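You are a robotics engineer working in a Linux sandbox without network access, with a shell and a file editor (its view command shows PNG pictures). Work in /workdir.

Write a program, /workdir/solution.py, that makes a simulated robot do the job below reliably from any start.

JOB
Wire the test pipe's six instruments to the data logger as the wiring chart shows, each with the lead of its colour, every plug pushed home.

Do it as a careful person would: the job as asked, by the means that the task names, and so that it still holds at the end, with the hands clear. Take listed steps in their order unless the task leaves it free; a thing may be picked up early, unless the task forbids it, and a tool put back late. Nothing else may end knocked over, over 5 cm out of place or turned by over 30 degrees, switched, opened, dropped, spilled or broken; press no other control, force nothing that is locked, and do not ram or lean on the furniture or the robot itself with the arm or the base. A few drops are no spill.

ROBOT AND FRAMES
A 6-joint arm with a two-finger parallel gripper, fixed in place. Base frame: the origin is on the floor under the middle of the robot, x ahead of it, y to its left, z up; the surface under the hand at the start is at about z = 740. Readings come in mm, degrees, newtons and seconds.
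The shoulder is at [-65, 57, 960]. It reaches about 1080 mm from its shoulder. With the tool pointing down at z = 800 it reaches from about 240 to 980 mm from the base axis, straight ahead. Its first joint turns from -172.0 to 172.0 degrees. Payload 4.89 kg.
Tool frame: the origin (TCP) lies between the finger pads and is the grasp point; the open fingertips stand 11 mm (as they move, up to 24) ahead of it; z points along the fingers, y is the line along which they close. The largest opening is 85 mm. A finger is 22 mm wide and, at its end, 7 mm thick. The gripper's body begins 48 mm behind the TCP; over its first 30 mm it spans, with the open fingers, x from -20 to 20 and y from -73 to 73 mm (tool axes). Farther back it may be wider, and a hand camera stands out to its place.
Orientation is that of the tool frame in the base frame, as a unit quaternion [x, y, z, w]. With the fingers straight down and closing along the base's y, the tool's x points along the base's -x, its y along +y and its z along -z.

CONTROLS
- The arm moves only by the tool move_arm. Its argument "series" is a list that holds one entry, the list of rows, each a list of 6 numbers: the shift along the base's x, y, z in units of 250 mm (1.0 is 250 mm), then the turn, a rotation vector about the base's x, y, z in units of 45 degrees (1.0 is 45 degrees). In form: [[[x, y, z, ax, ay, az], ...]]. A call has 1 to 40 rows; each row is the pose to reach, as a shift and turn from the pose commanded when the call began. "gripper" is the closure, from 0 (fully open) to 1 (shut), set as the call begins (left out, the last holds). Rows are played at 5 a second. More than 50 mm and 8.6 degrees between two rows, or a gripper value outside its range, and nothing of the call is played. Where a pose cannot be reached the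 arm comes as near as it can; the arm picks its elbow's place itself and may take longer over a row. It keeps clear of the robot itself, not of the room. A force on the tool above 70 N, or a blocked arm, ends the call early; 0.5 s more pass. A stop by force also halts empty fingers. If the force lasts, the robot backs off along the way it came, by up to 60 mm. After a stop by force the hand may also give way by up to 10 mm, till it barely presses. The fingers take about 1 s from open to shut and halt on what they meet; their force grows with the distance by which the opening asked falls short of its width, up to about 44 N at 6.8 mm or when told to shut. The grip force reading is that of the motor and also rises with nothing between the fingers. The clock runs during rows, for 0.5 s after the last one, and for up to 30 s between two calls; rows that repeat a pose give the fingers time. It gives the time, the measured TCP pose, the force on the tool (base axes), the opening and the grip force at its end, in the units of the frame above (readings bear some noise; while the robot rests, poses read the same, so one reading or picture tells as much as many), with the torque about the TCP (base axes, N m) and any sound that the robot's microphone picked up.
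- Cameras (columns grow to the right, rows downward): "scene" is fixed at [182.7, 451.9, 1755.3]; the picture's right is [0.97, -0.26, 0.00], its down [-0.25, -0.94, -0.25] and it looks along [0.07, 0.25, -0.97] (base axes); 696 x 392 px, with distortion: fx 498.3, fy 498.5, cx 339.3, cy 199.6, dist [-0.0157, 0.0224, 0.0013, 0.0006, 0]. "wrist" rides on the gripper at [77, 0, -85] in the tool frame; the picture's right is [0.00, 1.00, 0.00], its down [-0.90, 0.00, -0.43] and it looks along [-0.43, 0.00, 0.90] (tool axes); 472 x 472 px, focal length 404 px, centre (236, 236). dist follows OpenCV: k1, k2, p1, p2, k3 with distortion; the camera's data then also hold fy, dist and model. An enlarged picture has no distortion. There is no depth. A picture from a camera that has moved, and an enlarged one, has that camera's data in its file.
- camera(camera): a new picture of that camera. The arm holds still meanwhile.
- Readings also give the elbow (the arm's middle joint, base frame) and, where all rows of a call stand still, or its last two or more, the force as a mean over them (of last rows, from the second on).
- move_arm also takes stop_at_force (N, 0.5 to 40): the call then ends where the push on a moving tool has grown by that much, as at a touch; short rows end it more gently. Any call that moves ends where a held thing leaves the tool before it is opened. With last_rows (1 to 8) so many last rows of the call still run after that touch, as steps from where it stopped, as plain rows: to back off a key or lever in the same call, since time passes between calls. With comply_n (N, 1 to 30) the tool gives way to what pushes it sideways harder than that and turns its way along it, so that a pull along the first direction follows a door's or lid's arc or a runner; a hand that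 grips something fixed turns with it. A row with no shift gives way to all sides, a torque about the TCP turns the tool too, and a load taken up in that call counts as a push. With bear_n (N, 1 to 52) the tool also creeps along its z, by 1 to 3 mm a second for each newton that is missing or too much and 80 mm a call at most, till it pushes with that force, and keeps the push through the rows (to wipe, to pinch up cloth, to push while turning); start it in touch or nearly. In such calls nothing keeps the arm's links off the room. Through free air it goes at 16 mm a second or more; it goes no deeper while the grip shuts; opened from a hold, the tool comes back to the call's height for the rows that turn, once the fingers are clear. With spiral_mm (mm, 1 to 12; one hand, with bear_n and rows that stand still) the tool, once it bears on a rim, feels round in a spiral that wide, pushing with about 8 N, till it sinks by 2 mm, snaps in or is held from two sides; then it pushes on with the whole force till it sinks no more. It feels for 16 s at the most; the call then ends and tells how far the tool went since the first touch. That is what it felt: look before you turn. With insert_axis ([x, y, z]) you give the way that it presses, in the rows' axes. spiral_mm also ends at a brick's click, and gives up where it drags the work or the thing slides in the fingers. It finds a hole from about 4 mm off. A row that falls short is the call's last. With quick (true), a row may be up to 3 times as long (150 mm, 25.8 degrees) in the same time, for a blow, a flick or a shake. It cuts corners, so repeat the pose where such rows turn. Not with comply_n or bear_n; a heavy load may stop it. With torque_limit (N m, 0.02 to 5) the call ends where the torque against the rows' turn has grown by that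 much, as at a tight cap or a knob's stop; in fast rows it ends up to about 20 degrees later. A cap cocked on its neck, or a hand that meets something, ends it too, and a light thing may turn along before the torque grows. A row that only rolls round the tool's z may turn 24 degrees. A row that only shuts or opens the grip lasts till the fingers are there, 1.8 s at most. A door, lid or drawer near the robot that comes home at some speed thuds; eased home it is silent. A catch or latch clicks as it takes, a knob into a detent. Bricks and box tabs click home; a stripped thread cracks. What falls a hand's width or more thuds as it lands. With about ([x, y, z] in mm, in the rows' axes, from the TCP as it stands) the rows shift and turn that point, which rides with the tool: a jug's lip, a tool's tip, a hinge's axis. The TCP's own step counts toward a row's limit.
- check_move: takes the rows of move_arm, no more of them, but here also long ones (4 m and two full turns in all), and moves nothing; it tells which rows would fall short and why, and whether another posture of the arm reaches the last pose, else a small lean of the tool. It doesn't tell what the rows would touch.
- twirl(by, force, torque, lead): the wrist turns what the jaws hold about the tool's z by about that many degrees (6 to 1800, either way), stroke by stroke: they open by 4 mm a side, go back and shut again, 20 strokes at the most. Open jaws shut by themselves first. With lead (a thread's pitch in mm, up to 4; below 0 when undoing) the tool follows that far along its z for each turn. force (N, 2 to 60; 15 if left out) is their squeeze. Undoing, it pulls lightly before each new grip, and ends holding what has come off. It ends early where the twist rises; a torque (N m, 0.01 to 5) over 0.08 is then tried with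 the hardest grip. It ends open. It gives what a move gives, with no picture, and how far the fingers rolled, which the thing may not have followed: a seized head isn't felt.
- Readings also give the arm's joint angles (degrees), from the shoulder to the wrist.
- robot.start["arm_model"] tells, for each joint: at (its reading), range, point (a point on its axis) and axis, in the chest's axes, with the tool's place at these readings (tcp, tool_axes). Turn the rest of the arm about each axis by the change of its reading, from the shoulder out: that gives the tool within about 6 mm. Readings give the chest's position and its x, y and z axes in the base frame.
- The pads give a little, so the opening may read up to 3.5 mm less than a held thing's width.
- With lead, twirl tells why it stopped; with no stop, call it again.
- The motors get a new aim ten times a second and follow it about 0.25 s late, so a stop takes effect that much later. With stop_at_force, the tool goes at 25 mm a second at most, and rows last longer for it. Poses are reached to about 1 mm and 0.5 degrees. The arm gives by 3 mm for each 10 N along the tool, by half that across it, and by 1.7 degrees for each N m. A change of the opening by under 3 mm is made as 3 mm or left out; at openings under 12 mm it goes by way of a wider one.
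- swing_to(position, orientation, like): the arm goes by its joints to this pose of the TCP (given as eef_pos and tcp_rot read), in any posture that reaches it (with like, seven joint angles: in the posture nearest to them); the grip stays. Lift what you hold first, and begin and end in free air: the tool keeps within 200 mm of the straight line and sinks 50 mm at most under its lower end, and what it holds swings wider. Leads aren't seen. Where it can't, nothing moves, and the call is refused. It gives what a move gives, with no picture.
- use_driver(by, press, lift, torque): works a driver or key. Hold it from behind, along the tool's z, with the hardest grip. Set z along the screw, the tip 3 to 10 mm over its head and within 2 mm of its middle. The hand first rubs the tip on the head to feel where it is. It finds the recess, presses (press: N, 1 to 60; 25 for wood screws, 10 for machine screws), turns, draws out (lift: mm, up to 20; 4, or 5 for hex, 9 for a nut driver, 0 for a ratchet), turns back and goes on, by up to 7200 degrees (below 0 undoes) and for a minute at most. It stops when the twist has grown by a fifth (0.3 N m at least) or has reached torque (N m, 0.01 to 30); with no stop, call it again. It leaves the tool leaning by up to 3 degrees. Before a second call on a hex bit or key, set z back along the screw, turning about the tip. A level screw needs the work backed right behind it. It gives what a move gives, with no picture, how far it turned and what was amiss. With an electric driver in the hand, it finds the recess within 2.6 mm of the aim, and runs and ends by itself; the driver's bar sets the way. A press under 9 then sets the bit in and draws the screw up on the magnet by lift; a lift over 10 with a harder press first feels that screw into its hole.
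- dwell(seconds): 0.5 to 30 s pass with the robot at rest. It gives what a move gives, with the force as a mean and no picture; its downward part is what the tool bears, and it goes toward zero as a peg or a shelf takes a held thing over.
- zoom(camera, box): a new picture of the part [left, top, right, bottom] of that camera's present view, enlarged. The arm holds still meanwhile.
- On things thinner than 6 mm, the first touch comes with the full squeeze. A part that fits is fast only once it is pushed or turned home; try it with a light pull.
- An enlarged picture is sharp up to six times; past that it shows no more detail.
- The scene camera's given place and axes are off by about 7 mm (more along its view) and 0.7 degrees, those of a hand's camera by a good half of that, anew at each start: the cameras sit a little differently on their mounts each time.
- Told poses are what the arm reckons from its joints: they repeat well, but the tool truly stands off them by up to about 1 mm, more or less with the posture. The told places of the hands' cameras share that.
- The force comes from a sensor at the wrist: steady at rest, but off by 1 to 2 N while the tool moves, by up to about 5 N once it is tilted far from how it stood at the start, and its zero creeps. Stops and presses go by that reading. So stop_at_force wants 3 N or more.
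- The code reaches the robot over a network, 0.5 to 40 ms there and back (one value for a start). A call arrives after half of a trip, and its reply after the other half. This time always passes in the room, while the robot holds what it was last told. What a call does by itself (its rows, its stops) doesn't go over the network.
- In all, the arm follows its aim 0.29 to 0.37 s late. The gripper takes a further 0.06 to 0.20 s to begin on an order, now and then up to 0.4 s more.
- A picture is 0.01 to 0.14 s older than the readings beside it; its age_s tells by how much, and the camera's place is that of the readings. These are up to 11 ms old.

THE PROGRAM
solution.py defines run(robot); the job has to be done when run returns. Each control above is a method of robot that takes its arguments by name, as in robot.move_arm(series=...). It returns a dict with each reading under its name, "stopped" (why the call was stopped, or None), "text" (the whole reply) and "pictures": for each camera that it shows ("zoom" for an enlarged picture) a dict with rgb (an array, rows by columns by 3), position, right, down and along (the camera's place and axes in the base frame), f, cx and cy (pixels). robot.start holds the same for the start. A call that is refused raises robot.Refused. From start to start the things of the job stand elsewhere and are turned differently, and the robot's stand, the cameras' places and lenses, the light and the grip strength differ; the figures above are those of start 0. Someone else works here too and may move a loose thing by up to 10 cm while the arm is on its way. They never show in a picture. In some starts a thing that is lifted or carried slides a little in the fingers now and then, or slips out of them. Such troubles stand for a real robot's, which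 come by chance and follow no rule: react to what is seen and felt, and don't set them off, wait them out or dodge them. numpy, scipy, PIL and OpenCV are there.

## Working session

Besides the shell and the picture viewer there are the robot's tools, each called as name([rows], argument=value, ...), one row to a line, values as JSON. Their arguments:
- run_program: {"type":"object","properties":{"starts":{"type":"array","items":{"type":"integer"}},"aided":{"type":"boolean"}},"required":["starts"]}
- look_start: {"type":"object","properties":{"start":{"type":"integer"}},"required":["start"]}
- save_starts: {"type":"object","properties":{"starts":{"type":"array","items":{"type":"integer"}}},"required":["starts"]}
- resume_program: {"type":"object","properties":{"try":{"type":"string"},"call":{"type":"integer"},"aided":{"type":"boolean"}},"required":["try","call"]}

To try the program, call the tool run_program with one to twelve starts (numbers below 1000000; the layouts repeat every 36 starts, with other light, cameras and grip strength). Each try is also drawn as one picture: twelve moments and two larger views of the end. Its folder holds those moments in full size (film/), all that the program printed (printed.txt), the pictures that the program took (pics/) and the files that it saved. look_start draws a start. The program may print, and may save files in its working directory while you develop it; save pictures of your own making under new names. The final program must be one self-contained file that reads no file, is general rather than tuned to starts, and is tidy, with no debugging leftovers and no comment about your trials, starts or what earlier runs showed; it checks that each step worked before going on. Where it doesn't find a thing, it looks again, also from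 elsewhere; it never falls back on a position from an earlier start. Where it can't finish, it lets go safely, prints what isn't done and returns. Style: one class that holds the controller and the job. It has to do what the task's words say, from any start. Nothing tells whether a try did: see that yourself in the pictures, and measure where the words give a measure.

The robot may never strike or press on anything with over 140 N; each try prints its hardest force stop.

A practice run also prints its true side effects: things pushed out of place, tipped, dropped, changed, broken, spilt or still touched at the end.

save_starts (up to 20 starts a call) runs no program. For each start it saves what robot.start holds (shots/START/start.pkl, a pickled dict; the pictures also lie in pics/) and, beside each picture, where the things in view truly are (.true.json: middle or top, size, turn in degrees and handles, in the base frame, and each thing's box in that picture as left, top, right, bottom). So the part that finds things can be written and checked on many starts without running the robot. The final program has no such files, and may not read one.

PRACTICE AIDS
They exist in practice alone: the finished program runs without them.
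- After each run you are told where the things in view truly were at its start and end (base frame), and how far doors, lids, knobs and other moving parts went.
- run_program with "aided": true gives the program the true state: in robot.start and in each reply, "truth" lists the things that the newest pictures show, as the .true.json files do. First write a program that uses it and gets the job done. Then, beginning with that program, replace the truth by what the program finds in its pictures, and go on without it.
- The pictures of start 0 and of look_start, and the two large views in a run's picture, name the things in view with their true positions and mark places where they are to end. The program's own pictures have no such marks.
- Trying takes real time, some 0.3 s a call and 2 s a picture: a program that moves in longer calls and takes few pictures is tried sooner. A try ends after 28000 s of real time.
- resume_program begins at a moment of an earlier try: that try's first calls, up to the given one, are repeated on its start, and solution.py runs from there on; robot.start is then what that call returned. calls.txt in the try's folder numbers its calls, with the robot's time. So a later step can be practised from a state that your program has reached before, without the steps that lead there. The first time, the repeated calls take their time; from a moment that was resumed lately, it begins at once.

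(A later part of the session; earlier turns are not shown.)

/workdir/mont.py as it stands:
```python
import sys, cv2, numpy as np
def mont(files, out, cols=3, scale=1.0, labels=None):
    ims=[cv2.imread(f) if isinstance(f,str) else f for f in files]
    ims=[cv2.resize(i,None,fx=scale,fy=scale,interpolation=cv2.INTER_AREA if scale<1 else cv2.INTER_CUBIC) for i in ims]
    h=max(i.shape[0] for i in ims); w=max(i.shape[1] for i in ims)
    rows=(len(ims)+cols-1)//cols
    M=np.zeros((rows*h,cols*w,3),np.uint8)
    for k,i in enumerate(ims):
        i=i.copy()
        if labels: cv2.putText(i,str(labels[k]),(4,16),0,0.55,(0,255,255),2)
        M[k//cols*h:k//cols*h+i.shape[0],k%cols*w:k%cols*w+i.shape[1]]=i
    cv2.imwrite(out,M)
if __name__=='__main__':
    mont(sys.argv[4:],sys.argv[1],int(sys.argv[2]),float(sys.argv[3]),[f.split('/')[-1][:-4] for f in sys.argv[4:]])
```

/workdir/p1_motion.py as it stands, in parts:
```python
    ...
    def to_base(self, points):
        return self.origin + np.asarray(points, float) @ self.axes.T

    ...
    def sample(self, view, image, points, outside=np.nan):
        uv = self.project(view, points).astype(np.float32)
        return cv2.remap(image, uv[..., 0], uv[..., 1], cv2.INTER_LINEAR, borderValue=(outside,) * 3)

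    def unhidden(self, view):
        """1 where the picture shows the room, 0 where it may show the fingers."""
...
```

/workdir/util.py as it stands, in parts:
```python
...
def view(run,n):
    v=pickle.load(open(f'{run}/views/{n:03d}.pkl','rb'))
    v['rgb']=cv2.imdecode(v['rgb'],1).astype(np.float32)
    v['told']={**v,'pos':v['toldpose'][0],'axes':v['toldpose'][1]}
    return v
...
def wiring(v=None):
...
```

```bash
cd /workdir && cat p5_plan.py
```

```text
    # ---------------------------------------------------------------- surveying the table

    def open_sockets(self, colour):
        return [socket for socket in self.plan[colour] if socket not in self.seated]

    def plugs_of(self, colour):
        return [plug for plug in self.loose if plug.colour == colour]

    def other_plugs(self, plug):
        every = self.loose + [self.seated_plug(socket) for socket in self.seated]
        return [other for other in every if other.colour != plug.colour or not self.overlap(plug, other)]

    @staticmethod
    def overlap(plug, other):
        along, across, up = np.abs((other.pos - plug.pos) @ plug.rot)
        return along < 24 and across < 9 and up < 20

    @staticmethod
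    def other_colours(colour):
        return tuple(other for other in COLOURS if other != colour)

    def loose_plugs(self, views, colour):
        wanted, found, kept = len(self.open_sockets(colour)), [], []
        for view in views if wanted else []:
            for plug in self.find_plugs(view, colour):
                fit = self.fit_plug([view], plug, LYING_FLAT)
                found.append(fit._replace(score=(plug.score + fit.score) / 2))
        for plug in sorted(found, key=lambda plug: -plug.score):
            if plug.score > 0.6 and not any(self.overlap(plug, other) for other in kept):
                kept.append(plug)
        return kept[:wanted]

    def survey(self):
        """Looks over the table, farther afield where a plug is missing, and notes the loose plugs."""
        side = 1 if self.to_bench(self.pos)[0] < 0 else -1
        self.overview = []
        for places in (((-260, -223), (0, -223), (260, -223)), ((390, -110), (130, -110), (-130, -110), (-390, -110))):
            self.overview += [self.look_from((side * x, y, 368), 0, -15) for x, y in places]
            self.loose = [plug for colour in self.plan for plug in self.loose_plugs(self.overview, colour)]
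            if len(self.loose) + len(self.seated) == len(SOCKETS):
                break

    def seen(self, views, colours, points, without=None):
        """How surely each point shows one of these colours, taken from the view that looks most steeply on it."""
        shape = np.shape(points)[:-1]
        points = np.reshape(points, (1, -1, 3))
        values, slants = [], []
        for view in views:
            key = (colours, None if without is None else without.pos.tobytes())
            if key not in view:
                image = np.max([self.colours(view)[colour] for colour in colours], 0)
                if without is not None:
                    image[self.plug_mask(view, without, 1.5)] = 0
                view[key] = np.where(self.unhidden(view) > 0, image, np.nan).astype(np.float32)
            values.append(self.sample(view, view[key], points)[0])
            ray = points[0] - view["pos"]
            slants.append(np.where(np.isnan(values[-1]), np.inf, np.hypot(*ray[:, :2].T) / np.abs(ray[:, 2])))
        return np.nan_to_num(np.take_along_axis(np.array(values), np.argmin(slants, 0)[None], 0)).reshape(shape)

    def trace(self, plug):
        """Follows the lead from the middle of a plug; returns points along it, and how far it turns to the left."""
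        point = plug.pos - plug.rot[:, 0] * (BODY_LENGTH / 2 + SLEEVE_LENGTH)
        heading, floor = np.arctan2(-plug.rot[1, 0], -plug.rot[0, 0]), self.origin[2] + CORD_WIDTH / 2
        kink, bend = (a.reshape(-1, 1) for a in np.meshgrid(np.linspace(-0.5, 0.5, 11), np.linspace(-0.06, 0.06, 9)))
        points, headings, ahead = [point], [heading], np.arange(1, 13) * CORD_STEP / 3
        shown = 1
        while len(points) * CORD_STEP < CORD_LENGTH and len(points) < shown + 20:
            angles = heading + kink + bend * ahead
            arcs = point + np.cumsum(CORD_STEP / 3 * np.stack([np.cos(angles), np.sin(angles), 0 * angles], -1), 1)
            sag = np.exp(-(((len(points) - 1) * CORD_STEP + ahead) / 70) ** 2)
            arcs[..., 2] = floor + (points[0][2] - floor) * sag
            own = self.seen(self.overview, (plug.colour,), arcs)
            scores = np.maximum(own, 0.5 * self.seen(self.overview, self.other_colours(plug.colour), arcs)).mean(1)
            best = (scores - 0.25 * np.abs(kink[:, 0]) - 1.5 * np.abs(bend[:, 0])).argmax()
            if scores[best] < 0.15:
                break
            point, heading = arcs[best, 2], angles[best, 2]
            points.append(point)
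            headings.append(heading)
            shown = len(points) if own[best, :3].mean() > 0.4 else shown
        body = [plug.pos - k * CORD_STEP * plug.rot[:, 0] for k in range(4)]
        return np.array(body + points[:shown]), headings[shown - 1] - headings[0]

    def buried(self, colour):
        """How much other leads weigh on this one: about 1 for each that crosses over it, more near a plug."""
        weights = []
        for plug in self.plugs_of(colour):
            path = self.trace(plug)[0][:34]
            points = np.linspace(path[:-1], path[1:], 5)
            over = self.seen(self.overview, self.other_colours(colour), points) - self.seen(self.overview, (colour,), points)
            covered = np.minimum((over > 0.3).sum(0), 3) / 3
            weights += [2 - spot.start / 20 for spot, in ndimage.find_objects(ndimage.label(covered > 0.5)[0])]
        return sum(weights)

    def hook(self):
        """Where two loose leads cross once over and once under: the plug whose cord is on top at the first crossing,
        the other lead's colour and the second crossing. None if no leads are hooked like that."""
        paths = {colour: [np.concatenate(np.linspace(path[:-1], path[1:], 4, endpoint=False, axis=1))
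                          for path, _ in map(self.trace, self.plugs_of(colour))]
                 for colour in self.plan if len(self.plugs_of(colour)) == 2}
        options = []
        for upper, lower in permutations(paths, 2):
            for path in paths[lower] if self.unhookings[frozenset((upper, lower))] < 2 else []:
                meets = [cdist(path[:, :2], other[:, :2]) < CORD_WIDTH / 2 for other in paths[upper]]
                spots = [spot for spot, in ndimage.find_objects(ndimage.label(np.hstack(meets).any(1))[0])]
                over = self.seen(self.overview, (upper,), path) - self.seen(self.overview, (lower,), path)
                if len(spots) > 1 and over[spots[0]].mean() > 0.2 and over[spots[1]].mean() < -0.2:
                    for plug, meet in zip(self.plugs_of(upper), meets):
                        options += [(spots[0].start + along, len(options), plug, lower, path[spots[1]].mean(0))
                                    for along in np.flatnonzero(meet[spots[0]].any(0))[:1]]
        return min(options)[2:] if options else None

    def crowding(self, plug, place, ahead):
        """How bad a spot this is for the plug to lie on, pointing this way."""
        frame = np.array([ahead, np.cross(UP, ahead), UP]).T
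        patch = np.r_[place[:2], self.origin[2] + 3] + self.grid(np.arange(-24, 33, 3.0), np.arange(-24, 25, 3.0)) @ frame.T
        x, y, _ = self.to_bench(place)
        astray = max(y + 75, 0) / 25 + max(-300 - y, 0) / 25 + max(abs(x) - 340, 0) / 25
        neighbours = sum(max(40 - np.linalg.norm(other.pos - place), 0) / 25 for other in self.other_plugs(plug))
        return (8 * self.seen(self.overview, self.other_colours(plug.colour), patch).mean() + astray + neighbours
                + max(abs(self.yaw_of(ahead)) - 90, 0) / 200)

    def slack(self, colour, point, length):
        """How much of this length of cord is to spare between a point and the lead's seated plug, if it has one."""
        ends = [self.to_base(socket.place) - self.axes[:, 1] * (BODY_LENGTH + SLEEVE_LENGTH)
                for socket in self.plan[colour] if socket in self.seated]
        return min([length - np.linalg.norm(end - point) for end in ends], default=np.inf)

    # ---------------------------------------------------------------- choosing what to take, and how

    def collides(self, pos, rot, opening, plug):
        """Whether the hand, coming down to this pose, would meet the rig or a plug other than this one."""
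        hand = [(x * (12.5 if up < 36 else 22), side * (opening / 2 + share * np.interp(up, *FINGER_THICKNESS)),
                 FINGER_REACH - up)
                for x, side, share, up in product(np.linspace(-1, 1, 5), (-1, 1), (-0.1, 0.5, 1), range(0, 72, 7))]
        camera = [(x, y, z) for x in (35, 60, 85, 105) for y in (-25, 25) for z in (-65, -115)]
        points = pos + np.array(hand + camera) @ rot.T
        x, y, z = self.to_bench(points).T
        hit = (np.abs(x) < 345) & (y > np.where(np.abs(x) < 146, -1, 15)) & (z < 76)
        for other in self.other_plugs(plug):
            along, across, up = ((points - other.pos) @ other.rot).T
            kind = self.kind(other.colour)
            radius = np.where(np.abs(along) < BODY_LENGTH / 2 + 0.5, kind.width / 2, max(kind.hole[0], 3.5))
            hit |= (along > -26) & (along < BODY_LENGTH / 2 + kind.pin) & (np.abs(across) < radius) & (up < 8)
        return hit.any()

    def can_stand(self, pos, rot, opening, plug):
        return self.stretch(pos, rot) > 0 and not self.cramped(pos, rot) and not self.collides(pos, rot, opening, plug)

    def covering(self, views, plug):
        """The share of a plug's top that other leads lie on."""
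        top = self.grid(np.linspace(-13, 13, 14), np.linspace(-4, 4, 4), BODY_HEIGHT / 2)
        return self.seen(views, self.other_colours(plug.colour), plug.pos + top @ plug.rot.T).mean()

    def grip_on(self, views, plug, point, yaw, pitch, width):
        """A grip round a plug's body or its cord at a point; the cost tells how much is in the fingers' way."""
        square, flat = self.attitude(yaw, pitch), self.axes @ self.turn(UP, yaw + 90)
        rot = self.allowed(point, square)
        opening = max(width + 8, 16) + BODY_LENGTH * abs(rot[:, 1] @ flat[:, 0])
        along, thin = np.linspace(-13, 13, 14), width <= CORD_WIDTH
        beside = np.array([self.grid(along, side * np.linspace(width / 2 + 2.5, opening / 2 + 8, 6), -2) for side in (-1, 1)])
        beside = self.seen(views, self.other_colours(plug.colour) if thin else COLOURS, point + beside @ flat.T, plug)
        over = self.grid(along, np.linspace(-0.3, 0.3, 4) * width, width / 2)
        over = self.seen(views, self.other_colours(plug.colour), point + over @ flat.T)
        clutter = beside.mean(1).max()
        if thin:
            clutter += self.seen(views, (plug.colour,), point + self.grid(along, (-16, -12, -8, 8, 12, 16)) @ flat.T).mean()
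        clearance = -1.0 if thin else max(4.6 if clutter > 0.03 else 1.5, point[2] - self.origin[2] - 5.5)
        tip = np.r_[point[:2], self.origin[2] + clearance + FINGER_WIDTH / 2 * abs(np.sin(np.radians(pitch)))]
        pos = tip - FINGER_REACH * rot[:, 2]
        if not self.can_stand(pos, rot, opening, plug):
            return Grip(pos, rot, opening, np.inf)
        repeats = sum(np.linalg.norm(point - before) < 12 for before in self.tried)
        return Grip(pos, rot, opening, clutter * (12 if thin else 1.5) + 12 * max(over.mean() - 0.02, 0) + 0.4 * repeats)

    def pitch_for(self, socket):
        """The least forward lean of the fingers with which the arm reaches a socket."""
        for pitch in range(6, 26, 2):
            rot = self.attitude(0, pitch)
            if self.stretch(self.to_base(socket.place) - 20 * rot[:, 2], rot) > 0:
                break
        return pitch

    def plugging_grip(self, views, plug, socket):
        """The best grip from which the plug can go straight into the socket."""
        least, yaw, width = self.pitch_for(socket), self.yaw_of(plug.rot[:, 0]), self.kind(plug.colour).width
        tilt = np.degrees(np.arcsin(plug.rot[2, 0]))
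        grips = []
        for extra, back, aside in product((0, 6, 12), (1.5, 4.5, 7.5), (0, -2.3, 2.3)):
            pitch = np.clip(least + extra + tilt, -5, 28)
            grip = self.grip_on(views, plug, plug.pos + plug.rot @ (-back, aside, 0), yaw, pitch, width)
            grips.append(grip._replace(cost=grip.cost + 0.01 * (back + extra) + 0.05 * abs(aside) + (abs(tilt) > 14)))
        return min(grips, key=lambda grip: grip.cost)

    def pinch(self, views, plug):
        """The best grip that will do to move a plug, if need be a shallow one or one on an end of its body."""
        yaw, width, grips = self.yaw_of(plug.rot[:, 0]), self.kind(plug.colour).width, []
        for back, aside, up in product(range(-20, 21, 5), (0, -3, 3), (0, 6.7)):
            grip = self.grip_on(views, plug, plug.pos + plug.rot @ (-back, aside, 0) + up * UP, yaw, 0, width)
            grips.append(grip._replace(cost=grip.cost + 0.015 * abs(back) + 0.03 * abs(aside) + 0.04 * up))
        return min(grips, key=lambda grip: grip.cost)

    def socket_for(self, plug):
        """The socket for a loose plug, so that it is neither carried round its mate nor puts a loop in the cord."""
        sockets = self.open_sockets(plug.colour)
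        if len(sockets) == 1:
            return sockets[0]
        _, turning = self.trace(plug)
        for mate in self.plugs_of(plug.colour):
            common = plug.rot[:, 0] + mate.rot[:, 0]
            if mate is not plug and np.linalg.norm(common) > 1.5:
                turning = (mate.pos - plug.pos) @ np.cross(common, UP)
            elif mate is not plug and abs(turning) < 1.5:
                turning = (mate.pos - plug.pos) @ self.axes[:, 0]
        return sockets[0] if turning > 0 else sockets[1]

    def choose(self):
        """The next colour, plug and socket: a started lead first, then one that lies on top and will cover no plug.

        A lead's first plug is the one whose way to its socket spreads the lead out instead of folding it over.
        """
        options = []
        for colour, (left, right) in self.plan.items():
            plugs, wanted = self.plugs_of(colour), self.open_sockets(colour)
            order = 0.7 * self.setbacks[colour]
            if len(wanted) == 2:
                covers = sum(left.place[0] < x < right.place[0] and y > WIRED_LEADS_END for x, y, _ in
                             (self.to_bench(plug.pos) for plug in self.loose if plug.colour != colour))
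                order += 4 + 0.3 * covers + self.buried(colour)
            if wanted and not plugs:
                options.append((order + 2.5, len(options), colour, None, wanted[0]))
            for plug in plugs:
                socket = self.socket_for(plug)
                spread = min([(socket.place[0] - self.to_bench(mate.pos)[0]) * (1 if socket is right else -1)
                              for mate in plugs if mate is not plug] + [SPREAD])
                cost = min(self.plugging_grip(self.overview, plug, socket).cost, 1.0) + 3 * max(0.85 - plug.score, 0)
                options.append((order + cost + min(1 - spread / SPREAD, 2), len(options), colour, plug, socket))
        self.log("options", " ".join(f"{p.colour[0]}({self.to_bench(p.pos)[0]:.0f},{self.to_bench(p.pos)[1]:.0f},{self.yaw_of(p.rot[:,0]):.0f}|{p.score:.2f})>{s.place[0]}:{c:.2f}" if p else f"{k}?:{c:.2f}" for c, _, k, p, s in sorted(options)))  #DBG
        return min(options)[2:]
```

```bash
cd /workdir && cat p6_act.py
```

```text
    # ---------------------------------------------------------------- taking and putting down

    def hover(self, point, yaw, pitch):
        """Brings the half-open fingers over a point of the bench; returns the view from there."""
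        rot = self.attitude(yaw, pitch)
        tip = np.r_[point[:2], self.origin[2] + HOVER_HEIGHT]
        self.travel(*self.within_reach(tip - FINGER_REACH * rot[:, 2], rot), HOVER_HEIGHT + 60, opening=40)
        self.settle()
        return self.picture()

    def inspect(self, plug, pitch):
        """Looks at a plug from beside and from straight over it; returns its pose and the two views."""
        yaw = self.yaw_of(plug.rot[:, 0])
        flat = self.axes @ self.turn(UP, yaw + 90)
        outward = (plug.pos - self.arm_base) * [1, 1, 0]
        side = np.copysign(60, flat[:, 1] @ outward * (550 - np.linalg.norm(outward)))
        place = self.to_bench(plug.pos + flat @ [10 - pitch * 1.5, side, 0])
        views = [self.look_from((*place[:2], 135), yaw, pitch, 40)]
        near = [other for other in self.find_plugs(views[0], plug.colour) if self.overlap(plug, other)
                and other.rot[:, 0] @ plug.rot[:, 0] > 0.8]
        plug = self.fit_plug(views, near[0] if near else plug, LYING_FLAT)
        if plug.score > 0.3:
            views.append(self.hover(plug.pos, yaw, pitch))
            free, plug = self.fit_plug(views, plug, LYING_ANYHOW), self.fit_plug(views, plug, LYING_FLAT)
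            self.log("inspect", plug.colour, self.to_bench(free.pos).round(1), Rotation.from_matrix(self.axes.T @ free.rot).as_euler("ZYX", degrees=True).round(1), round(free.score, 2), round(plug.score, 2))  #DBG
            if free.score > plug.score + (0 if abs(free.rot[2, 0]) > 0.1 else 0.1):
                plug = free
        if plug.score <= 0.3:
            raise Trouble(f"the {plug.colour} plug is not where it was seen")
        return plug, views

    def grasp(self, grip, widths):
        """Goes down on a grip and shuts the fingers, which must then stand within these widths."""
        self.move(grip.pos + UP * (self.pos[2] - grip.pos[2]), grip.rot, opening=grip.opening, hold=2)
        if self.move(grip.pos, step=5, hold=1, stop_at_force=6) and self.pos[2] > grip.pos[2] + 3:
            raise Trouble("the fingers met something on the way down")
        force = self.force().round(1)  #DBG
        self.move(opening=0)
        self.log("grasp", self.to_bench(self.measured()[0]).round(1), round(grip.cost, 2), force, self.force().round(1), self.reading["grip_width"], self.reading["finger_force"])  #DBG
        if not widths[0] < self.reading["grip_width"] < widths[1]:
            raise Trouble("the fingers did not shut on what they were meant to")

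    def take_plug(self, plug, grip):
        """Grips a plug's body; returns its pose in the tool's frame."""
        width = self.kind(plug.colour).width
        self.tried.append(plug.pos)
        self.grasp(grip, (BODY_HEIGHT - 1.2, width + 1.2))
        if self.reading["grip_width"] < width - 1.2:
            self.twisted.add(plug.colour)
            raise Trouble(f"the {plug.colour} plug lies on its side")
        held = self.in_hand(plug)
        return held._replace(pos=held.pos * [1, 0, 1])

    def take_cord(self, plug, point, yaw):
        """Finds a plug's cord near a point, from straight over it, and grips it there."""
        self.tried.append(point)
        view = self.hover(point, yaw, 0)
        frames = [(aside, skew) for aside in range(-12, 13) for skew in range(-20, 21, 5)]
        strips = [point + self.grid(np.arange(-9, 10, 3.0), aside + np.array([-1.5, 0, 1.5]))
                  @ (self.axes @ self.turn(UP, yaw + skew + 90)).T for aside, skew in frames]
        cover = self.seen([view], (plug.colour,), np.array(strips)).mean(1)
        best = (cover - np.abs(frames) @ [0.01, 0.001]).argmax()
        grip = self.grip_on([view], plug, strips[best].mean(0), yaw + frames[best][1], 0, CORD_WIDTH)
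        if cover[best] < 0.5 or grip.cost == np.inf:
            raise Trouble(f"the {plug.colour} cord is not where it was seen")
        self.grasp(grip, (1.0, 7.0))

    def let_go(self):
        """Eases any push, opens the fingers a little and lifts the hand straight up."""
        self.move(*self.measured())
        if self.opening == 0:
            self.move(opening=max(self.reading["grip_width"] + 8, 16))
        self.move(np.r_[self.pos[:2], max(self.pos[2], self.origin[2] + HOVER_HEIGHT + 25)], step=15)

    def put_down(self, plug, held):
        """Lays the held plug on a clear spot of the table, drawing it backward as it comes down."""
        x, y, _ = self.to_bench(self.in_room(held).pos)
        spots = [self.to_base((x + dx, depth, BODY_HEIGHT / 2)) for dx in range(-120, 121, 20) for depth in range(-260, -79, 20)]
        spot = self.to_bench(min(spots, key=lambda spot: self.crowding(plug, spot, self.axes[:, 1])
                                 + np.linalg.norm(self.to_bench(spot)[:2] - (x, y)) / 400
                                 + max(70 - self.slack(held.colour, spot, CORD_LENGTH), 0) / 10))
        self.log("put down", spot.round())  #DBG
        away = self.pos + self.axes[:, 1] * min(-55 - y, 0)
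        over, rot = self.tool_pose(held, (spot[0], min(spot[1] + 35, -55), CARRY_HEIGHT))
        self.follow([(away, self.rot), (np.r_[away[:2], over[2]], self.rot), (over, rot)], step=10, stop_at_force=12)
        low = self.origin[2] + FINGER_REACH * -self.rot[2, 2] + FINGER_WIDTH / 2 * abs(self.rot[2, 0]) + 1.5
        self.move(np.r_[self.pos[:2], low + 6], step=5, stop_at_force=6)
        self.move(self.pos - 35 * self.axes[:, 1], step=5, stop_at_force=6)
        self.move(np.r_[self.pos[:2], low], step=2, stop_at_force=4)
        self.move(opening=40)
        self.picture()  #DBG

    # ---------------------------------------------------------------- arranging the leads

    def cord_grips(self, plug, path, indices):
        """The ways to grip a cord at these points of its path: index, direction to the plug, yaw and cost."""
        for k in indices:
            if k + 2 < len(path):
                ahead = (path[k - 2] - path[k + 2]) * [1, 1, 0]
                yaw = (self.yaw_of(ahead) + 90) % 180 - 90
                cost = self.grip_on(self.overview, plug, path[k], yaw, 0, CORD_WIDTH).cost
                if cost < np.inf:
                    yield k, ahead / np.linalg.norm(ahead), yaw, cost

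    def crossing(self, colours, start, end):
        """How much of these leads lies across the fingers' way from one point of the table to another."""
        frame = self.axes @ self.turn(UP, self.yaw_of(end - start) + 90)
        lane = start + self.grid(np.arange(0, np.linalg.norm(end - start) + 16, 2.0), np.arange(-14, 15, 4.0)) @ frame.T
        across = self.seen(self.overview, colours, lane).reshape(8, -1).mean(0) if colours else np.zeros(1)
        return ndimage.uniform_filter1d(across, 8).max()

    def draw_back(self, colour, x):
        """Takes a loose lead by the middle of its cord and draws it to its place, far from the sockets."""
        self.drawings[colour] += 1
        options, middle = [], round((CORD_LENGTH / 2 + BODY_LENGTH / 2 + SLEEVE_LENGTH) / CORD_STEP)
        end, wired = self.to_base((x, SPARE_LEADS_END, FINGER_REACH + 17)), tuple(c for c in self.plan if not self.open_sockets(c))
        for plug in self.plugs_of(colour):
            path, _ = self.trace(plug)
            for k, _, yaw, cost in self.cord_grips(plug, path, range(middle - 14, middle + 15)):
                if (plug.pos - path[k]) @ self.axes[:, 1] > 0 and self.crossing(wired, path[k], end) < 0.05:
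                    options.append((cost + abs(k - middle) / 12, len(options), plug, path[k], yaw))
        if not options:
            raise Trouble(f"the {colour} cord can't be taken near its middle")
        cost, _, plug, point, yaw = min(options)
        self.log("draw", colour, round(cost, 2), self.to_bench(point).round(), round(yaw), round(x))  #DBG
        self.take_cord(plug, point, yaw)
        end, rot = self.within_reach(end, self.attitude(np.copysign(90, yaw)))
        self.follow([(np.r_[self.pos[:2], end[2]], self.rot), (end, rot)], step=10, stop_at_force=8)
        self.log("drawn", self.to_bench(self.pos).round(), self.force().round(1), self.reading["grip_width"])  #DBG

    def lead_in_the_way(self):
        """The unwired lead to draw back next, lest wired ones come to lie on its plugs, and its place in the row."""
        places = {colour: self.to_bench(np.concatenate([self.trace(plug)[0] for plug in self.plugs_of(colour)]))
                  for colour in self.plan if self.plugs_of(colour)}
        near = [colour for colour in places if places[colour][:, 1].max() > WIRED_LEADS_END and self.drawings[colour] < 3]
        self.log("places", " ".join(f"{p.colour[0]}({self.to_bench(p.pos)[0]:.0f},{self.to_bench(p.pos)[1]:.0f},{self.yaw_of(p.rot[:,0]):.0f}|{p.score:.2f})" for p in self.loose), {c: self.buried(c) for c in near})  #DBG
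        if not near or any(len(self.open_sockets(colour)) == 1 for colour in self.plan):
            return None
        colour = min(near, key=lambda colour: 2 * self.drawings[colour] + self.buried(colour) + places[colour][:, 1].mean() / 300)
        row = sorted(places, key=lambda colour: places[colour][:, 0].mean())
        steps = LEAD_SPACING * np.arange(len(row))
        first = isotonic_regression([places[colour][:, 0].mean() for colour in row] - steps).x
        return colour, (np.clip(first, -SPARE_LEADS_SIDE, SPARE_LEADS_SIDE - steps[-1]) + steps)[row.index(colour)]

    def winding(self, plug, socket):
        """For a started lead: its seated sleeve's end, the side (1: left) of its open socket, and how far the free
        plug has to turn to face the sockets if the cord is to come out without a loop."""
        mate = next(other for other in self.plan[plug.colour] if other is not socket)
        root = self.to_base(mate.place) - self.axes[:, 1] * (BODY_LENGTH + SLEEVE_LENGTH)
        side = np.sign(mate.place[0] - socket.place[0])
        bearing = side * self.yaw_of(plug.pos - root) % 360
        usual = bearing + np.clip(bearing - 180, -60, 60) * 1.5
        return root, side, usual + (side * self.yaw_of(plug.rot[:, 0]) - usual + 180) % 360 - 180

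    def lay_out(self, views, plug, socket):
        """Swings the free plug of a started lead round its seated mate, so that the cord lies open and untwisted."""
        self.twisted.discard(plug.colour)
        self.tried.append(plug.pos)
        root, side, winding = self.winding(plug, socket)

        def place(bearing, radius):
            return np.r_[root[:2], plug.pos[2]] + self.axes @ self.turn(UP, side * bearing) @ [0, radius, 0]

        end = min(((bearing, radius) for bearing in range(120, 156, 5) for radius in (280, 300, 320)),
                  key=lambda end: self.crowding(plug, place(*end), place(end[0] - 15, 1) - place(0, 0)))
        spin, shoulder = side * (end[0] - 15 - winding), self.shoulder_yaw(plug.pos, self.attitude())
        yaw = min(side * winding + 180 * np.arange(-3, 4), key=lambda yaw: 9 * max(abs(yaw - shoulder) - WRIST_ROLL, 0)
                  + abs(yaw + spin / 2 - shoulder))
        grip = self.grip_on(views, plug, plug.pos - 2 * plug.rot[:, 0], yaw, 0, self.kind(plug.colour).width)
        self.log("lay out", plug.colour, round(winding), end, round(spin), round(yaw), round(grip.cost, 2))  #DBG
        if grip.cost > 2:
            return self.free(views, plug)
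        angle = side * (end[0] - side * self.yaw_of(plug.pos - root) % 360)
        self.swing(plug, grip, root, (angle, end[1]), (yaw, spin), 22)

    def unhook(self, plug, other, pivot):
        """Lifts a plug across the lead that its own is hooked into, and lays it between that lead's plugs."""
        self.unhookings[frozenset((plug.colour, other))] += 1
        plug, views = self.inspect(plug, 0)
        mouth = (np.mean([end.pos for end in self.plugs_of(other)], 0) - pivot) * [1, 1, 0]
        ahead, length = mouth / np.linalg.norm(mouth), np.linalg.norm((plug.pos - pivot)[:2])
        radius = min(length + np.arange(-45, 16, 15), key=lambda radius: self.crowding(plug, pivot + radius * ahead, ahead)
                     + abs(radius - length) / 150)
        yaw = self.yaw_of(plug.rot[:, 0])
        angle, spin = ((self.yaw_of(ahead) - start + 180) % 360 - 180 for start in (self.yaw_of(plug.pos - pivot), yaw))
        grip = self.pinch(views, plug)
        self.log("unhook", plug.colour, other, self.to_bench(pivot).round(), round(angle), round(length), round(radius), round(spin), round(grip.cost, 2))  #DBG
        if grip.cost > 1.5:
            raise Trouble(f"the {plug.colour} plug can't be lifted across the {other} lead")
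        self.swing(plug, grip, pivot, (angle, radius), (self.tool_yaw(grip.pos, grip.rot), spin), CARRY_HEIGHT)

    def swing(self, plug, grip, pivot, end, yaws, height):
        """Takes a plug, carries it at a height round a pivot by an angle to a radius, and lays it down there.

        The yaws are the one that the tool starts with and how far it turns on the way.
        """
        self.grasp(grip, (BODY_HEIGHT - 1.2, USB.width + 1.2))
        arm = (plug.pos - pivot) * [1, 1, 0]
        growth, poses = end[1] / np.linalg.norm(arm) - 1, []
        for share in np.linspace(0, 1, 9):
            pos = self.pos - arm + self.turn(UP, share * end[0]) @ arm * (1 + share ** 0.4 * growth)
            shoulder = self.shoulder_yaw(pos, grip.rot)
            yaw = np.clip(yaws[0] + share * yaws[1], shoulder - WRIST_ROLL, shoulder + WRIST_ROLL)
            poses.append(self.within_reach(pos + height * UP, self.attitude(yaw)))
        self.follow(poses, step=15, stop_at_force=8)
        self.picture()  #DBG
        self.move(np.r_[self.pos[:2], grip.pos[2]], step=4, stop_at_force=4)
        self.picture()  #DBG
        self.move(opening=self.reading["grip_width"] + 10)

    def free(self, views, plug):
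        """Moves a hemmed-in plug into the open by whatever part of it can be pinched, or else by its cord."""
        grip = self.pinch(views, plug)
        self.log("free", plug.colour, round(grip.cost, 2), ((grip.pos - plug.pos) @ plug.rot).round(1), round(self.covering(views, plug), 2))  #DBG
        if grip.cost > 1.5 or self.covering(views, plug) > 0.03:
            return self.tug(plug.colour, plug)
        self.put_down(plug, self.take_plug(plug, grip))

    def tug(self, colour, plug):
        """Draws a plug that can't be taken where it lies, or can't be made out, into the open by its cord."""
        if plug is None:
            mates = [self.seated_plug(socket) for socket in self.plan[colour] if socket in self.seated]
            if not mates:
                raise Trouble(f"the {colour} lead is not in sight")
            path = self.trace(mates[0])[0][::-1]
            plug = Plug(colour, path[0], np.eye(3), 0.0)
        else:
            path, _ = self.trace(plug)
        options = []
        for k, ahead, yaw, cost in self.cord_grips(plug, path, range(6, 40)):
            for swing in range(-60, 61, 20):
                for steps in (8, 12, 17):
                    way = np.r_[path[:k], path[k] - np.outer(np.arange(steps + 1) * CORD_STEP, self.turn(UP, swing) @ ahead)]
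                    pointing = (way[steps] - way[steps + 4]) * [1, 1, 0]
                    spot = self.crowding(plug, way[steps], pointing / np.linalg.norm(pointing))
                    taut = max(25 - self.slack(colour, way[-1], CORD_LENGTH - (k - 4) * CORD_STEP), 0) / 10
                    risk = taut + 15 * self.crossing(self.other_colours(colour), path[k], way[-1])
                    roll = yaw + swing - self.shoulder_yaw(way[-1], self.attitude())
                    if abs(roll) < WRIST_ROLL and SPARE_LEADS_END + 40 < self.to_bench(way[-1])[1] < -60:
                        effort = k / 30 + abs(swing) / 200 + steps / 100
                        options.append((cost + spot + risk + effort, k, yaw, swing, tuple(way[-1] - path[k])))
        if not options:
            raise Trouble(f"the {colour} cord can't be taken anywhere")
        cost, k, yaw, swing, pull = min(options)
        self.log("tug", colour, round(cost, 2), k, self.to_bench(path[k]).round(), round(yaw), swing, (np.array(pull) @ self.axes).round())  #DBG
        self.take_cord(plug, path[k], yaw)
        self.follow([(self.pos + 6 * UP, self.rot), (self.pos + 6 * UP + pull, self.turn(UP, swing) @ self.rot)],
                    step=5, stop_at_force=8)
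        self.log("tugged", self.force().round(1), self.reading["grip_width"])  #DBG
        self.picture()  #DBG

    # ---------------------------------------------------------------- plugging in

    def in_hand(self, plug):
        """A plug's pose in the tool's frame, given that the pads square it."""
        pos, rot = self.measured()
        ahead = plug.rot[:, 0] @ rot * [1, 0, 1]
        ahead /= np.linalg.norm(ahead)
        across = np.array([0, np.sign(plug.rot[:, 1] @ rot[:, 1]), 0])
        return plug._replace(pos=(plug.pos - pos) @ rot, rot=np.array([ahead, across, np.cross(ahead, across)]).T)

    def in_room(self, held):
        pos, rot = self.measured()
        return held._replace(pos=pos + rot @ held.pos, rot=rot @ held.rot)

    def look_at_held(self, held):
        """Measures how the plug sits in the fingers now."""
        view, expected = self.picture(HELD_PLUG_BOX), self.in_room(held)
        plug = self.fit_plug([view], expected, HELD_AS_TAKEN, (4.0, 2.0, 1.0))
        free = self.fit_plug([view], expected, HELD_ANYHOW, (6.0, 3.0, 1.5, 1.0))
        for q in (plug, free): self.log("held", ((q.pos - expected.pos) @ q.rot).round(2), Rotation.from_matrix(expected.rot.T @ q.rot).as_rotvec(degrees=True).round(1), round(q.score, 2))  #DBG
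        if np.linalg.norm(plug.pos - expected.pos) > 2.5 or free.score > plug.score + 0.15:
            plug = free
        held = self.in_hand(plug)
        jut = BODY_LENGTH / 2 + (held.pos - (-FINGER_WIDTH / 2, 0, FINGER_REACH)) @ held.rot[:, 0]
        self.log("jut", round(jut, 1))  #DBG
        if plug.score < 0.4 or jut < 1.2 or not -8 < np.degrees(np.arcsin(held.rot[2, 0])) < 38:
            raise Trouble(f"the {held.colour} plug sits badly in the fingers")
        return held

    def tool_pose(self, held, place):
        """The tool pose that puts the held plug at this place of the bench, level and facing the sockets."""
        rot = self.axes @ self.turn(UP, 90) @ held.rot.T
        return self.to_base(place) - rot @ held.pos, rot

    def before_socket(self, held, socket, gap, aside=(0, 0)):
        """The tool pose that leaves this gap between the plug's body and the socket's face."""
        return self.tool_pose(held, np.add(socket.place, (aside[0], -BODY_LENGTH / 2 - gap, aside[1])))

    def offset(self, held, socket):
        """The gap between the held plug's body and the socket's face, and how far it stands aside and above."""
        x, y, z = self.to_bench(self.in_room(held).pos) - socket.place
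        return -y - BODY_LENGTH / 2, (x, z)

    def carry(self, held, socket, backward):
        """Draws the held plug back this far, lifts it over the others and brings it just before its socket."""
        plug = self.in_room(held)
        drawn = 2 * UP - backward * plug.rot[:, 0] * [1, 1, 0]
        _, y, z = self.to_bench(plug.pos + drawn)
        lifted = self.pos + drawn + UP * (CARRY_HEIGHT - z)
        arrival, rot = self.before_socket(held, socket, socket.kind.pin + 7)
        poses = [(self.pos + 2 * UP, self.rot), (self.pos + drawn, self.rot), (lifted, self.rot),
                 (lifted + self.axes[:, 1] * min(-55 - y, 0), self.rot),
                 self.tool_pose(held, (socket.place[0], -55, CARRY_HEIGHT)),
                 (arrival + UP * (CARRY_HEIGHT - socket.place[2]), rot), (arrival, rot)]
        stopped = self.follow(poses, step=15, stop_at_force=9)
        if stopped or self.reading["grip_width"] < self.kind(held.colour).width - 3.5:
            raise Trouble(f"the {held.colour} plug did not arrive ({stopped})")
        self.settle()

    def enter(self, held, socket, aside):
        """Feeds the pin to the socket; returns whether it went in."""
        pin = socket.kind.pin
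        if self.move(*self.before_socket(held, socket, pin + 3, aside), step=5):
            raise Trouble(f"the {held.colour} plug can't be brought before {socket.name}")
        self.settle()
        self.move(*self.before_socket(held, socket, pin + 2, aside))
        self.move(*self.before_socket(held, socket, pin - 6, aside), step=2, hold=2)
        self.log("enter", aside, round(pin - self.offset(held, socket)[0], 1), np.round(self.offset(held, socket)[1], 1), (self.force() @ self.axes).round(1))  #DBG
        return self.offset(held, socket)[0] < pin - 2.6

    def push_home(self, held, socket):
        """Pushes the entered plug on, yielding sideways, till it snaps in or the force is used up."""
        snaps = self.sounds.count("snap")
        for beyond in (2, 5, 8, 11, 14):
            stopped = self.move(*self.before_socket(held, socket, -beyond, self.offset(held, socket)[1]),
                                step=2, hold=2, stop_at_force=HARDEST_PUSH - 6)
            self.log("push", beyond, round(self.offset(held, socket)[0], 1), np.round(self.offset(held, socket)[1], 1), (self.force() @ self.axes).round(1), self.reading.get("heard"))  #DBG
            snapped, push = self.sounds.count("snap") > snaps, -self.force() @ self.axes[:, 1]
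            if stopped or push > (SEATING_PUSH if snapped else HARDEST_PUSH - 6):
                break
        return snapped

    def plug_in(self, held, socket):
        """Feels for the socket's mouth, allowing for a plug that has tipped in the fingers, and pushes it home."""
        entered = False
        for tip, aside in ((0, (0, 0)), (0, (0, 2)), (7, (0, 0)), (0, (0, -2)), (-7, (0, 0)), (14, (0, 0)),
                           (0, (2.5, 0)), (0, (-2.5, 0))):
            guess = held._replace(rot=held.rot @ self.turn([0, -1, 0], tip))
            if (entered and any(aside)) or self.stretch(*self.before_socket(guess, socket, 0)) < -15:
                continue
            self.log("tip", tip) if tip else None  #DBG
            if self.enter(guess, socket, aside):
                entered = True
                if self.push_home(guess, socket):
                    return
            gap, _ = self.offset(guess, socket)
            self.move(self.measured()[0] - self.axes[:, 1] * (socket.kind.pin + 7 - gap), step=3)
            self.settle()
            held = self.look_at_held(held)
        raise Trouble(f"the {held.colour} plug does not go into {socket.name}")

    # ---------------------------------------------------------------- checking

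    def look_at_seat(self, socket):
        """The plug in a socket, how far it seems to stand out of it, and the view; no plug if none is there."""
        seat = self.seated_plug(socket)
        view = self.hover(seat.pos, 0, self.pitch_for(socket))
        plug = max((self.fit_plug([view], seat._replace(pos=seat.pos - out * seat.rot[:, 0]), IN_SOCKET)
                    for out in (0, 4, 8)), key=lambda plug: plug.score)
        self.log("seat", socket.name, ((seat.pos - plug.pos) @ seat.rot).round(2), round(plug.score, 2))  #DBG
        return plug if plug.score > 0.35 else None, (seat.pos - plug.pos) @ seat.rot[:, 0], view

    def check_seat(self, socket):
        """Keeps a socket among the wired ones only if its plug is home; one that has crept out is pushed in again."""
        gap_before = self.seated.pop(socket)
        plug, gap, view = self.look_at_seat(socket)
        if plug and gap > gap_before + 0.8:
            self.log("REPUSH", socket.name)  #DBG
            pitch = self.pitch_for(socket)
            rot = self.attitude(0, pitch)
            grip = Grip(plug.pos - 3 * plug.rot[:, 0] - (FINGER_REACH - 4) * rot[:, 2], rot, self.kind(plug.colour).width + 8, 0.0)
            self.push_home(self.take_plug(plug, grip), socket)
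            self.let_go()
            plug, gap, view = self.look_at_seat(socket)
        if not plug or gap > 3.5:
            raise Trouble(f"{socket.name} has lost its plug")
        self.seated[socket] = gap

    def check_seats(self):
        """Goes over all wired sockets; returns whether the job is done."""
        self.sounds = ""
        for socket in SOCKETS:
            if socket in self.seated:
                self.attempt(self.check_seat, socket)
        return len(self.seated) == len(SOCKETS) and "pop" not in self.sounds

    # ---------------------------------------------------------------- the job

    def attempt(self, step, *arguments):
        """Carries out a step, and leaves the hand empty and raised whether it works out or not."""
        try:
            step(*arguments)
        except Trouble as trouble:
            self.log("TROUBLE", trouble)  #DBG
            print(f"setback: {trouble}")
        if self.opening == 0 or self.to_bench(self.pos)[2] < HOVER_HEIGHT:
            self.let_go()

    def wire_next(self):
        """Seats one more plug, or makes one easier to take."""
        self.survey()
        hook = self.hook()
        if hook:
            return self.unhook(*hook)
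        lead = self.lead_in_the_way()
        if lead:
            return self.draw_back(*lead)
        colour, plug, socket = self.choose()
        self.setbacks[colour] += 1
        if plug is None or self.setbacks[colour] % 4 == 0:
            return self.tug(colour, plug)
        plug, views = self.inspect(plug, self.pitch_for(socket))
        grip = self.plugging_grip(views, plug, socket)
        _, side, winding = self.winding(plug, socket)
        folded = abs(side * self.tool_yaw(grip.pos, grip.rot) - winding) > 90
        if len(self.open_sockets(colour)) == 1 and (folded or colour in self.twisted):
            return self.lay_out(views, plug, socket)
        if grip.cost > 0.8:
            self.log("blocked", grip.cost)  #DBG
            return self.free(views, plug)
        nose = plug.pos + self.grid(np.arange(4, 38, 2.0), np.arange(-10, 11, 2.0), 3) @ plug.rot.T
        covered = self.seen(views, tuple(HUES), nose, plug).mean() > 0.02
        held = self.take_plug(plug, grip)
        try:
            self.carry(held, socket, 35 if covered else 0)
            held = self.look_at_held(held)
            self.fault("put_down", socket)  #DBG
            self.plug_in(held, socket)
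        except Trouble as trouble:
            self.log("TROUBLE (held)", trouble)  #DBG
            if self.reading["grip_width"] > CORD_WIDTH / 2:
                self.put_down(plug, held)
            raise
        self.log("SEATED", colour, socket.name, covered)  #DBG
        self.fault("pull", socket)  #DBG
        self.let_go()
        self.seated[socket] = 1.4
        self.check_seat(socket)
        self.setbacks[colour] = 0

    def work(self):
        try:
            self.find_bench()
            self.read_chart()
            for _ in range(ROUNDS):
                if len(self.seated) < len(SOCKETS) and "pop" not in self.sounds:
                    self.attempt(self.wire_next)
                elif self.check_seats():
                    break
        except (Trouble, self.robot.Refused) as trouble:
            print(f"stopped: {trouble}")
        self.finish()

    def finish(self):
        self.let_go()
        self.withdraw()
        missing = [socket.name for socket in SOCKETS if socket not in self.seated]
        self.log("END", missing)  #DBG
        print(f"not wired: {', '.join(missing)}" if missing else "all six instruments are wired")
```

```bash
cd /workdir && cat runs/033_start52/log.txt; echo; cat runs/033_start63/log.txt; cat top.py; python top.py 033_start52:12,19,26 s=1.2 c=2
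```

```text
[4 v1] bench [436. 650.] 0.95 [436. 657.  45.]
[7 v2] bench [436. 650.] 1.02 [433. 660.  45.]
[10 v3] gauge 5 0.06 [437.  665.  739.6] [-0.01  1.35 -0.67 -0.06  0.05  0.1 ]
[15 v4] gauge 3 0.05 [437.  665.9 739.5] [ 0.1   2.02 -0.42  0.04  0.2  -0.2 ]
[18 v5] gauge 4 0.07 [438.8 665.1 739.4] [-1.47  1.64 -0.09 -0.09  0.15 -0.22]
[21 v6] gauge 4 0.1 [438.9 663.7 739.6] [-3.7   2.25 -0.88  0.08  0.39 -0.19]
[24 v7] gauge 4 0.12 [438.9 664.1 740.2] [-3.4   2.23 -1.16 -0.06  0.39 -0.25]
[28 v8] gauge 3 0.16 [438.8 664.2 739.5] [-3.02  2.42 -0.58  0.1   0.34 -0.17]
[31 v9] chart 12.83
[31 v9] chart 0.34
[50 v14] inspect orange [ 52.  -92.9   9.3] [75.7 13.6 -2.9] 1.0 0.63
[50 v14] unhook orange yellow [  21. -204.    3.] 54 116 101 53 0.0
[57 v14] grasp [ 52.3 -92.7  27.8] 0.0 [ 0.4 -0.3  0.3] [ 0.3 -0.4  0.4] 13.3 34.2
[92 v21] inspect orange [ -38.5 -123.8    5.7] [137.8  -0.   -0.3] 1.0 1.0
[92 v21] unhook orange yellow [  22. -206.    2.] 2 102 72 -10 0.46
[99 v21] grasp [ -41.  -126.1   32. ] 0.46 [ 0.2 -0.4  1. ] [ 0.4 -0.4  1.2] 13.0 33.6
[131 v26] END ['inlet pressure', 'inlet temperature', 'reference meter', 'port 1', 'port 2', 'port 3', 'port 4', 'port 5', 'port 6', 'test meter', 'outlet pressure', 'outlet temperature']

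[4 v1] bench [708. 217.] 0.85 [727. 206.   0.]
[6 v2] bench [708. 217.] 0.91 [730. 203.  -1.]
[10 v3] gauge 6 0.03 [729.7 208.2 740.6] [ 0.01 -2.11  1.02  0.09 -0.04 -0.08]
[14 v4] gauge 3 0.05 [729.7 207.2 740.5] [-0.02 -2.04  1.13  0.12 -0.23 -0.15]
[18 v5] gauge 4 0.1 [729.  208.4 740.6] [ 1.03 -2.14  0.67  0.16 -0.19 -0.18]
[21 v6] gauge 4 0.1 [729.4 209.7 739.3] [ 1.97 -3.8   1.58  0.02 -0.11 -0.2 ]
[24 v7] gauge 4 0.15 [729.4 210.1 739.4] [ 2.2  -4.2   1.51 -0.1  -0.06 -0.21]
[27 v8] gauge 3 0.19 [729.4 210.3 738.7] [ 2.7  -3.9   2.02  0.09 -0.14 -0.13]
[31 v9] chart 0.54
[53 v14] inspect yellow [ -15.4 -127.8    7.6] [74.1 -1.2  4.2] 1.0 1.0
[53 v14] unhook yellow blue [ -44. -302.    2.] 31 177 192 38 0.03
[60 v14] grasp [ -15.2 -128.    25.8] 0.03 [ 0.2 -0.2 -0.1] [ 0.   0.  -0.2] 12.8 25.4
[71 v15]   call: stopped in row 16: the force on the tool changed b None [0.  0.3 0.5]
[96 v21] inspect green [307.7 -48.3   6.9] [75.  -0.1  3. ] 0.82 0.84
[96 v21] unhook green white [ 297. -230.    2.] 23 182 137 35 0.0
[104 v21] grasp [307.5 -48.7  25.6] 0.0 [-0.1  0.1 -0.1] [ 0.   0.2 -0.2] 15.2 26.0
[138 v28] inspect yellow [-117.3 -123.5    7.5] [108.6   9.8  -0.5] 0.95 0.9
[138 v28] unhook yellow orange [ -87. -215.    2.] -38 97 112 -39 0.08
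[145 v28] grasp [-119.1 -118.9   26.5] 0.08 [-0.3  0.3  0.3] [-0.3  0.   0.3] 12.8 25.8
[155 v29]   call: stopped in row 16: the force on the tool changed b None [ 0.   0.1 -0.1]
[164 v30] END ['inlet pressure', 'inlet temperature', 'reference meter', 'port 1', 'port 2', 'port 3', 'port 4', 'port 5', 'port 6', 'test meter', 'outlet pressure', 'outlet temperature']
import sys
from util import *
from mont import mont
def topmap(run,ns,s=1.5):
    vs=[view(run,n) for n in ns]; w=wiring(vs[-1])
    x,y=np.meshgrid(np.arange(-480,480,s),np.arange(70,-470,-s))
    P=w.to_base(np.stack([x,y,0*x+4],-1)); best=np.full(x.shape,np.inf); im=np.zeros((*x.shape,3),np.float32)
    for v in vs:
        rgb=w.sample(v,v['rgb'],P); ok=np.isfinite(rgb[...,0])&(w.sample(v,w.unhidden(v),P,0.0)>0.5)
        r=P-v['pos']; sl=np.where(ok,np.hypot(r[...,0],r[...,1])/abs(r[...,2]),np.inf)
        m=sl<best; im[m]=rgb[m]; best[m]=sl[m]
    im=np.ascontiguousarray(im[:,:,::-1]).clip(0,255).astype(np.uint8)
    for Y in (-100,-200,-300,-400): im[int((70-Y)/s),::6]=(0,255,255)
    for X in range(-400,401,100): im[::6,int((X+480)/s)]=(0,255,255)
    return im
if __name__=='__main__':
    ims=[];lab=[];cols=2;s=1.5
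    for a in sys.argv[1:]:
        if a.startswith('c='): cols=int(a[2:]); continue
        if a.startswith('s='): s=float(a[2:]); continue
        run,ns=a.split(':')
        for n in ns.split(','):
            n=int(n); ims.append(topmap('runs/'+run,(n-2,n-1,n),s)); lab.append(f'{run[4:]} {n}')
    mont(ims,'tmp/a.png',cols,1.0,lab)
```

View /workdir/tmp/a.png

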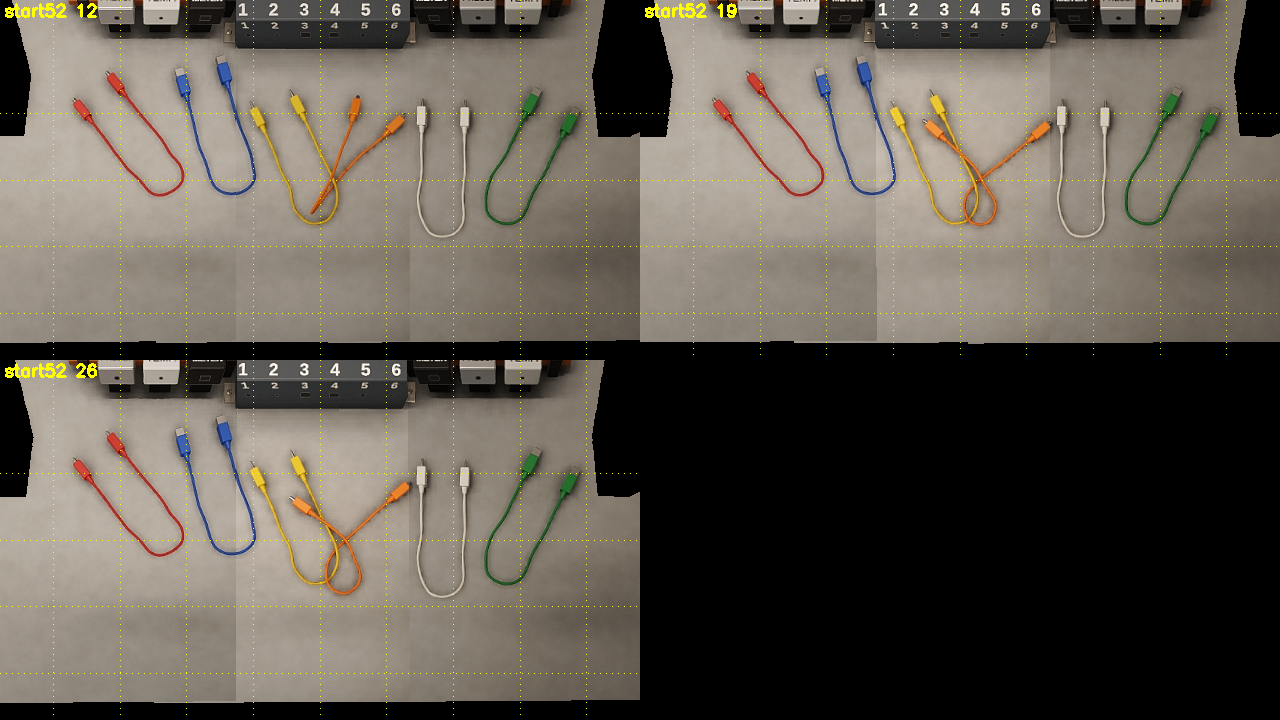

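```bash
cd /workdir && cat > crop.py <<'EOF'
import sys
from util import *
from mont import mont
def topmap(run,ns,box,s):
    vs=[view(run,n) for n in ns]; w=wiring(vs[-1])
    x,y=np.meshgrid(np.arange(box[0],box[1],s),np.arange(box[2],box[3],-s))
    P=w.to_base(np.stack([x,y,0*x+4],-1)); best=np.full(x.shape,np.inf); im=np.zeros((*x.shape,3),np.float32)
    for v in vs:
        rgb=w.sample(v,v['rgb'],P); ok=np.isfinite(rgb[...,0])&(w.sample(v,w.unhidden(v),P,0.0)>0.5)
        r=P-v['pos']; sl=np.where(ok,np.hypot(r[...,0],r[...,1])/abs(r[...,2]),np.inf)
        m=sl<best; im[m]=rgb[m]; best[m]=sl[m]
    return np.ascontiguousarray(im[:,:,::-1]).clip(0,255).astype(np.uint8)
ims=[];lab=[];cols=2;s=0.5;box=(-150,150,-50,-330)
for a in sys.argv[1:]:
    if a.startswith('c='): cols=int(a[2:]); continue
    if a.startswith('s='): s=float(a[2:]); continue
    if a.startswith('b='): box=[float(v) for v in a[2:].split(',')]; continue
    run,ns=a.split(':')
    for n in ns.split(','):
        n=int(n); ims.append(topmap('runs/'+run,(n-2,n-1,n),box,s)); lab.append(f'{run[4:]} {n}')
mont(ims,'tmp/a.png',cols,1.0,lab)
EOF
python crop.py s=0.45 b=-120,150,-50,-310 033_start52:19,26 s=0.65 b=-250,140,-10,-380 033_start63:12,19,26 c=3; ls runs/033_start63/views | tail -1
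```

```text
030.pkl
```

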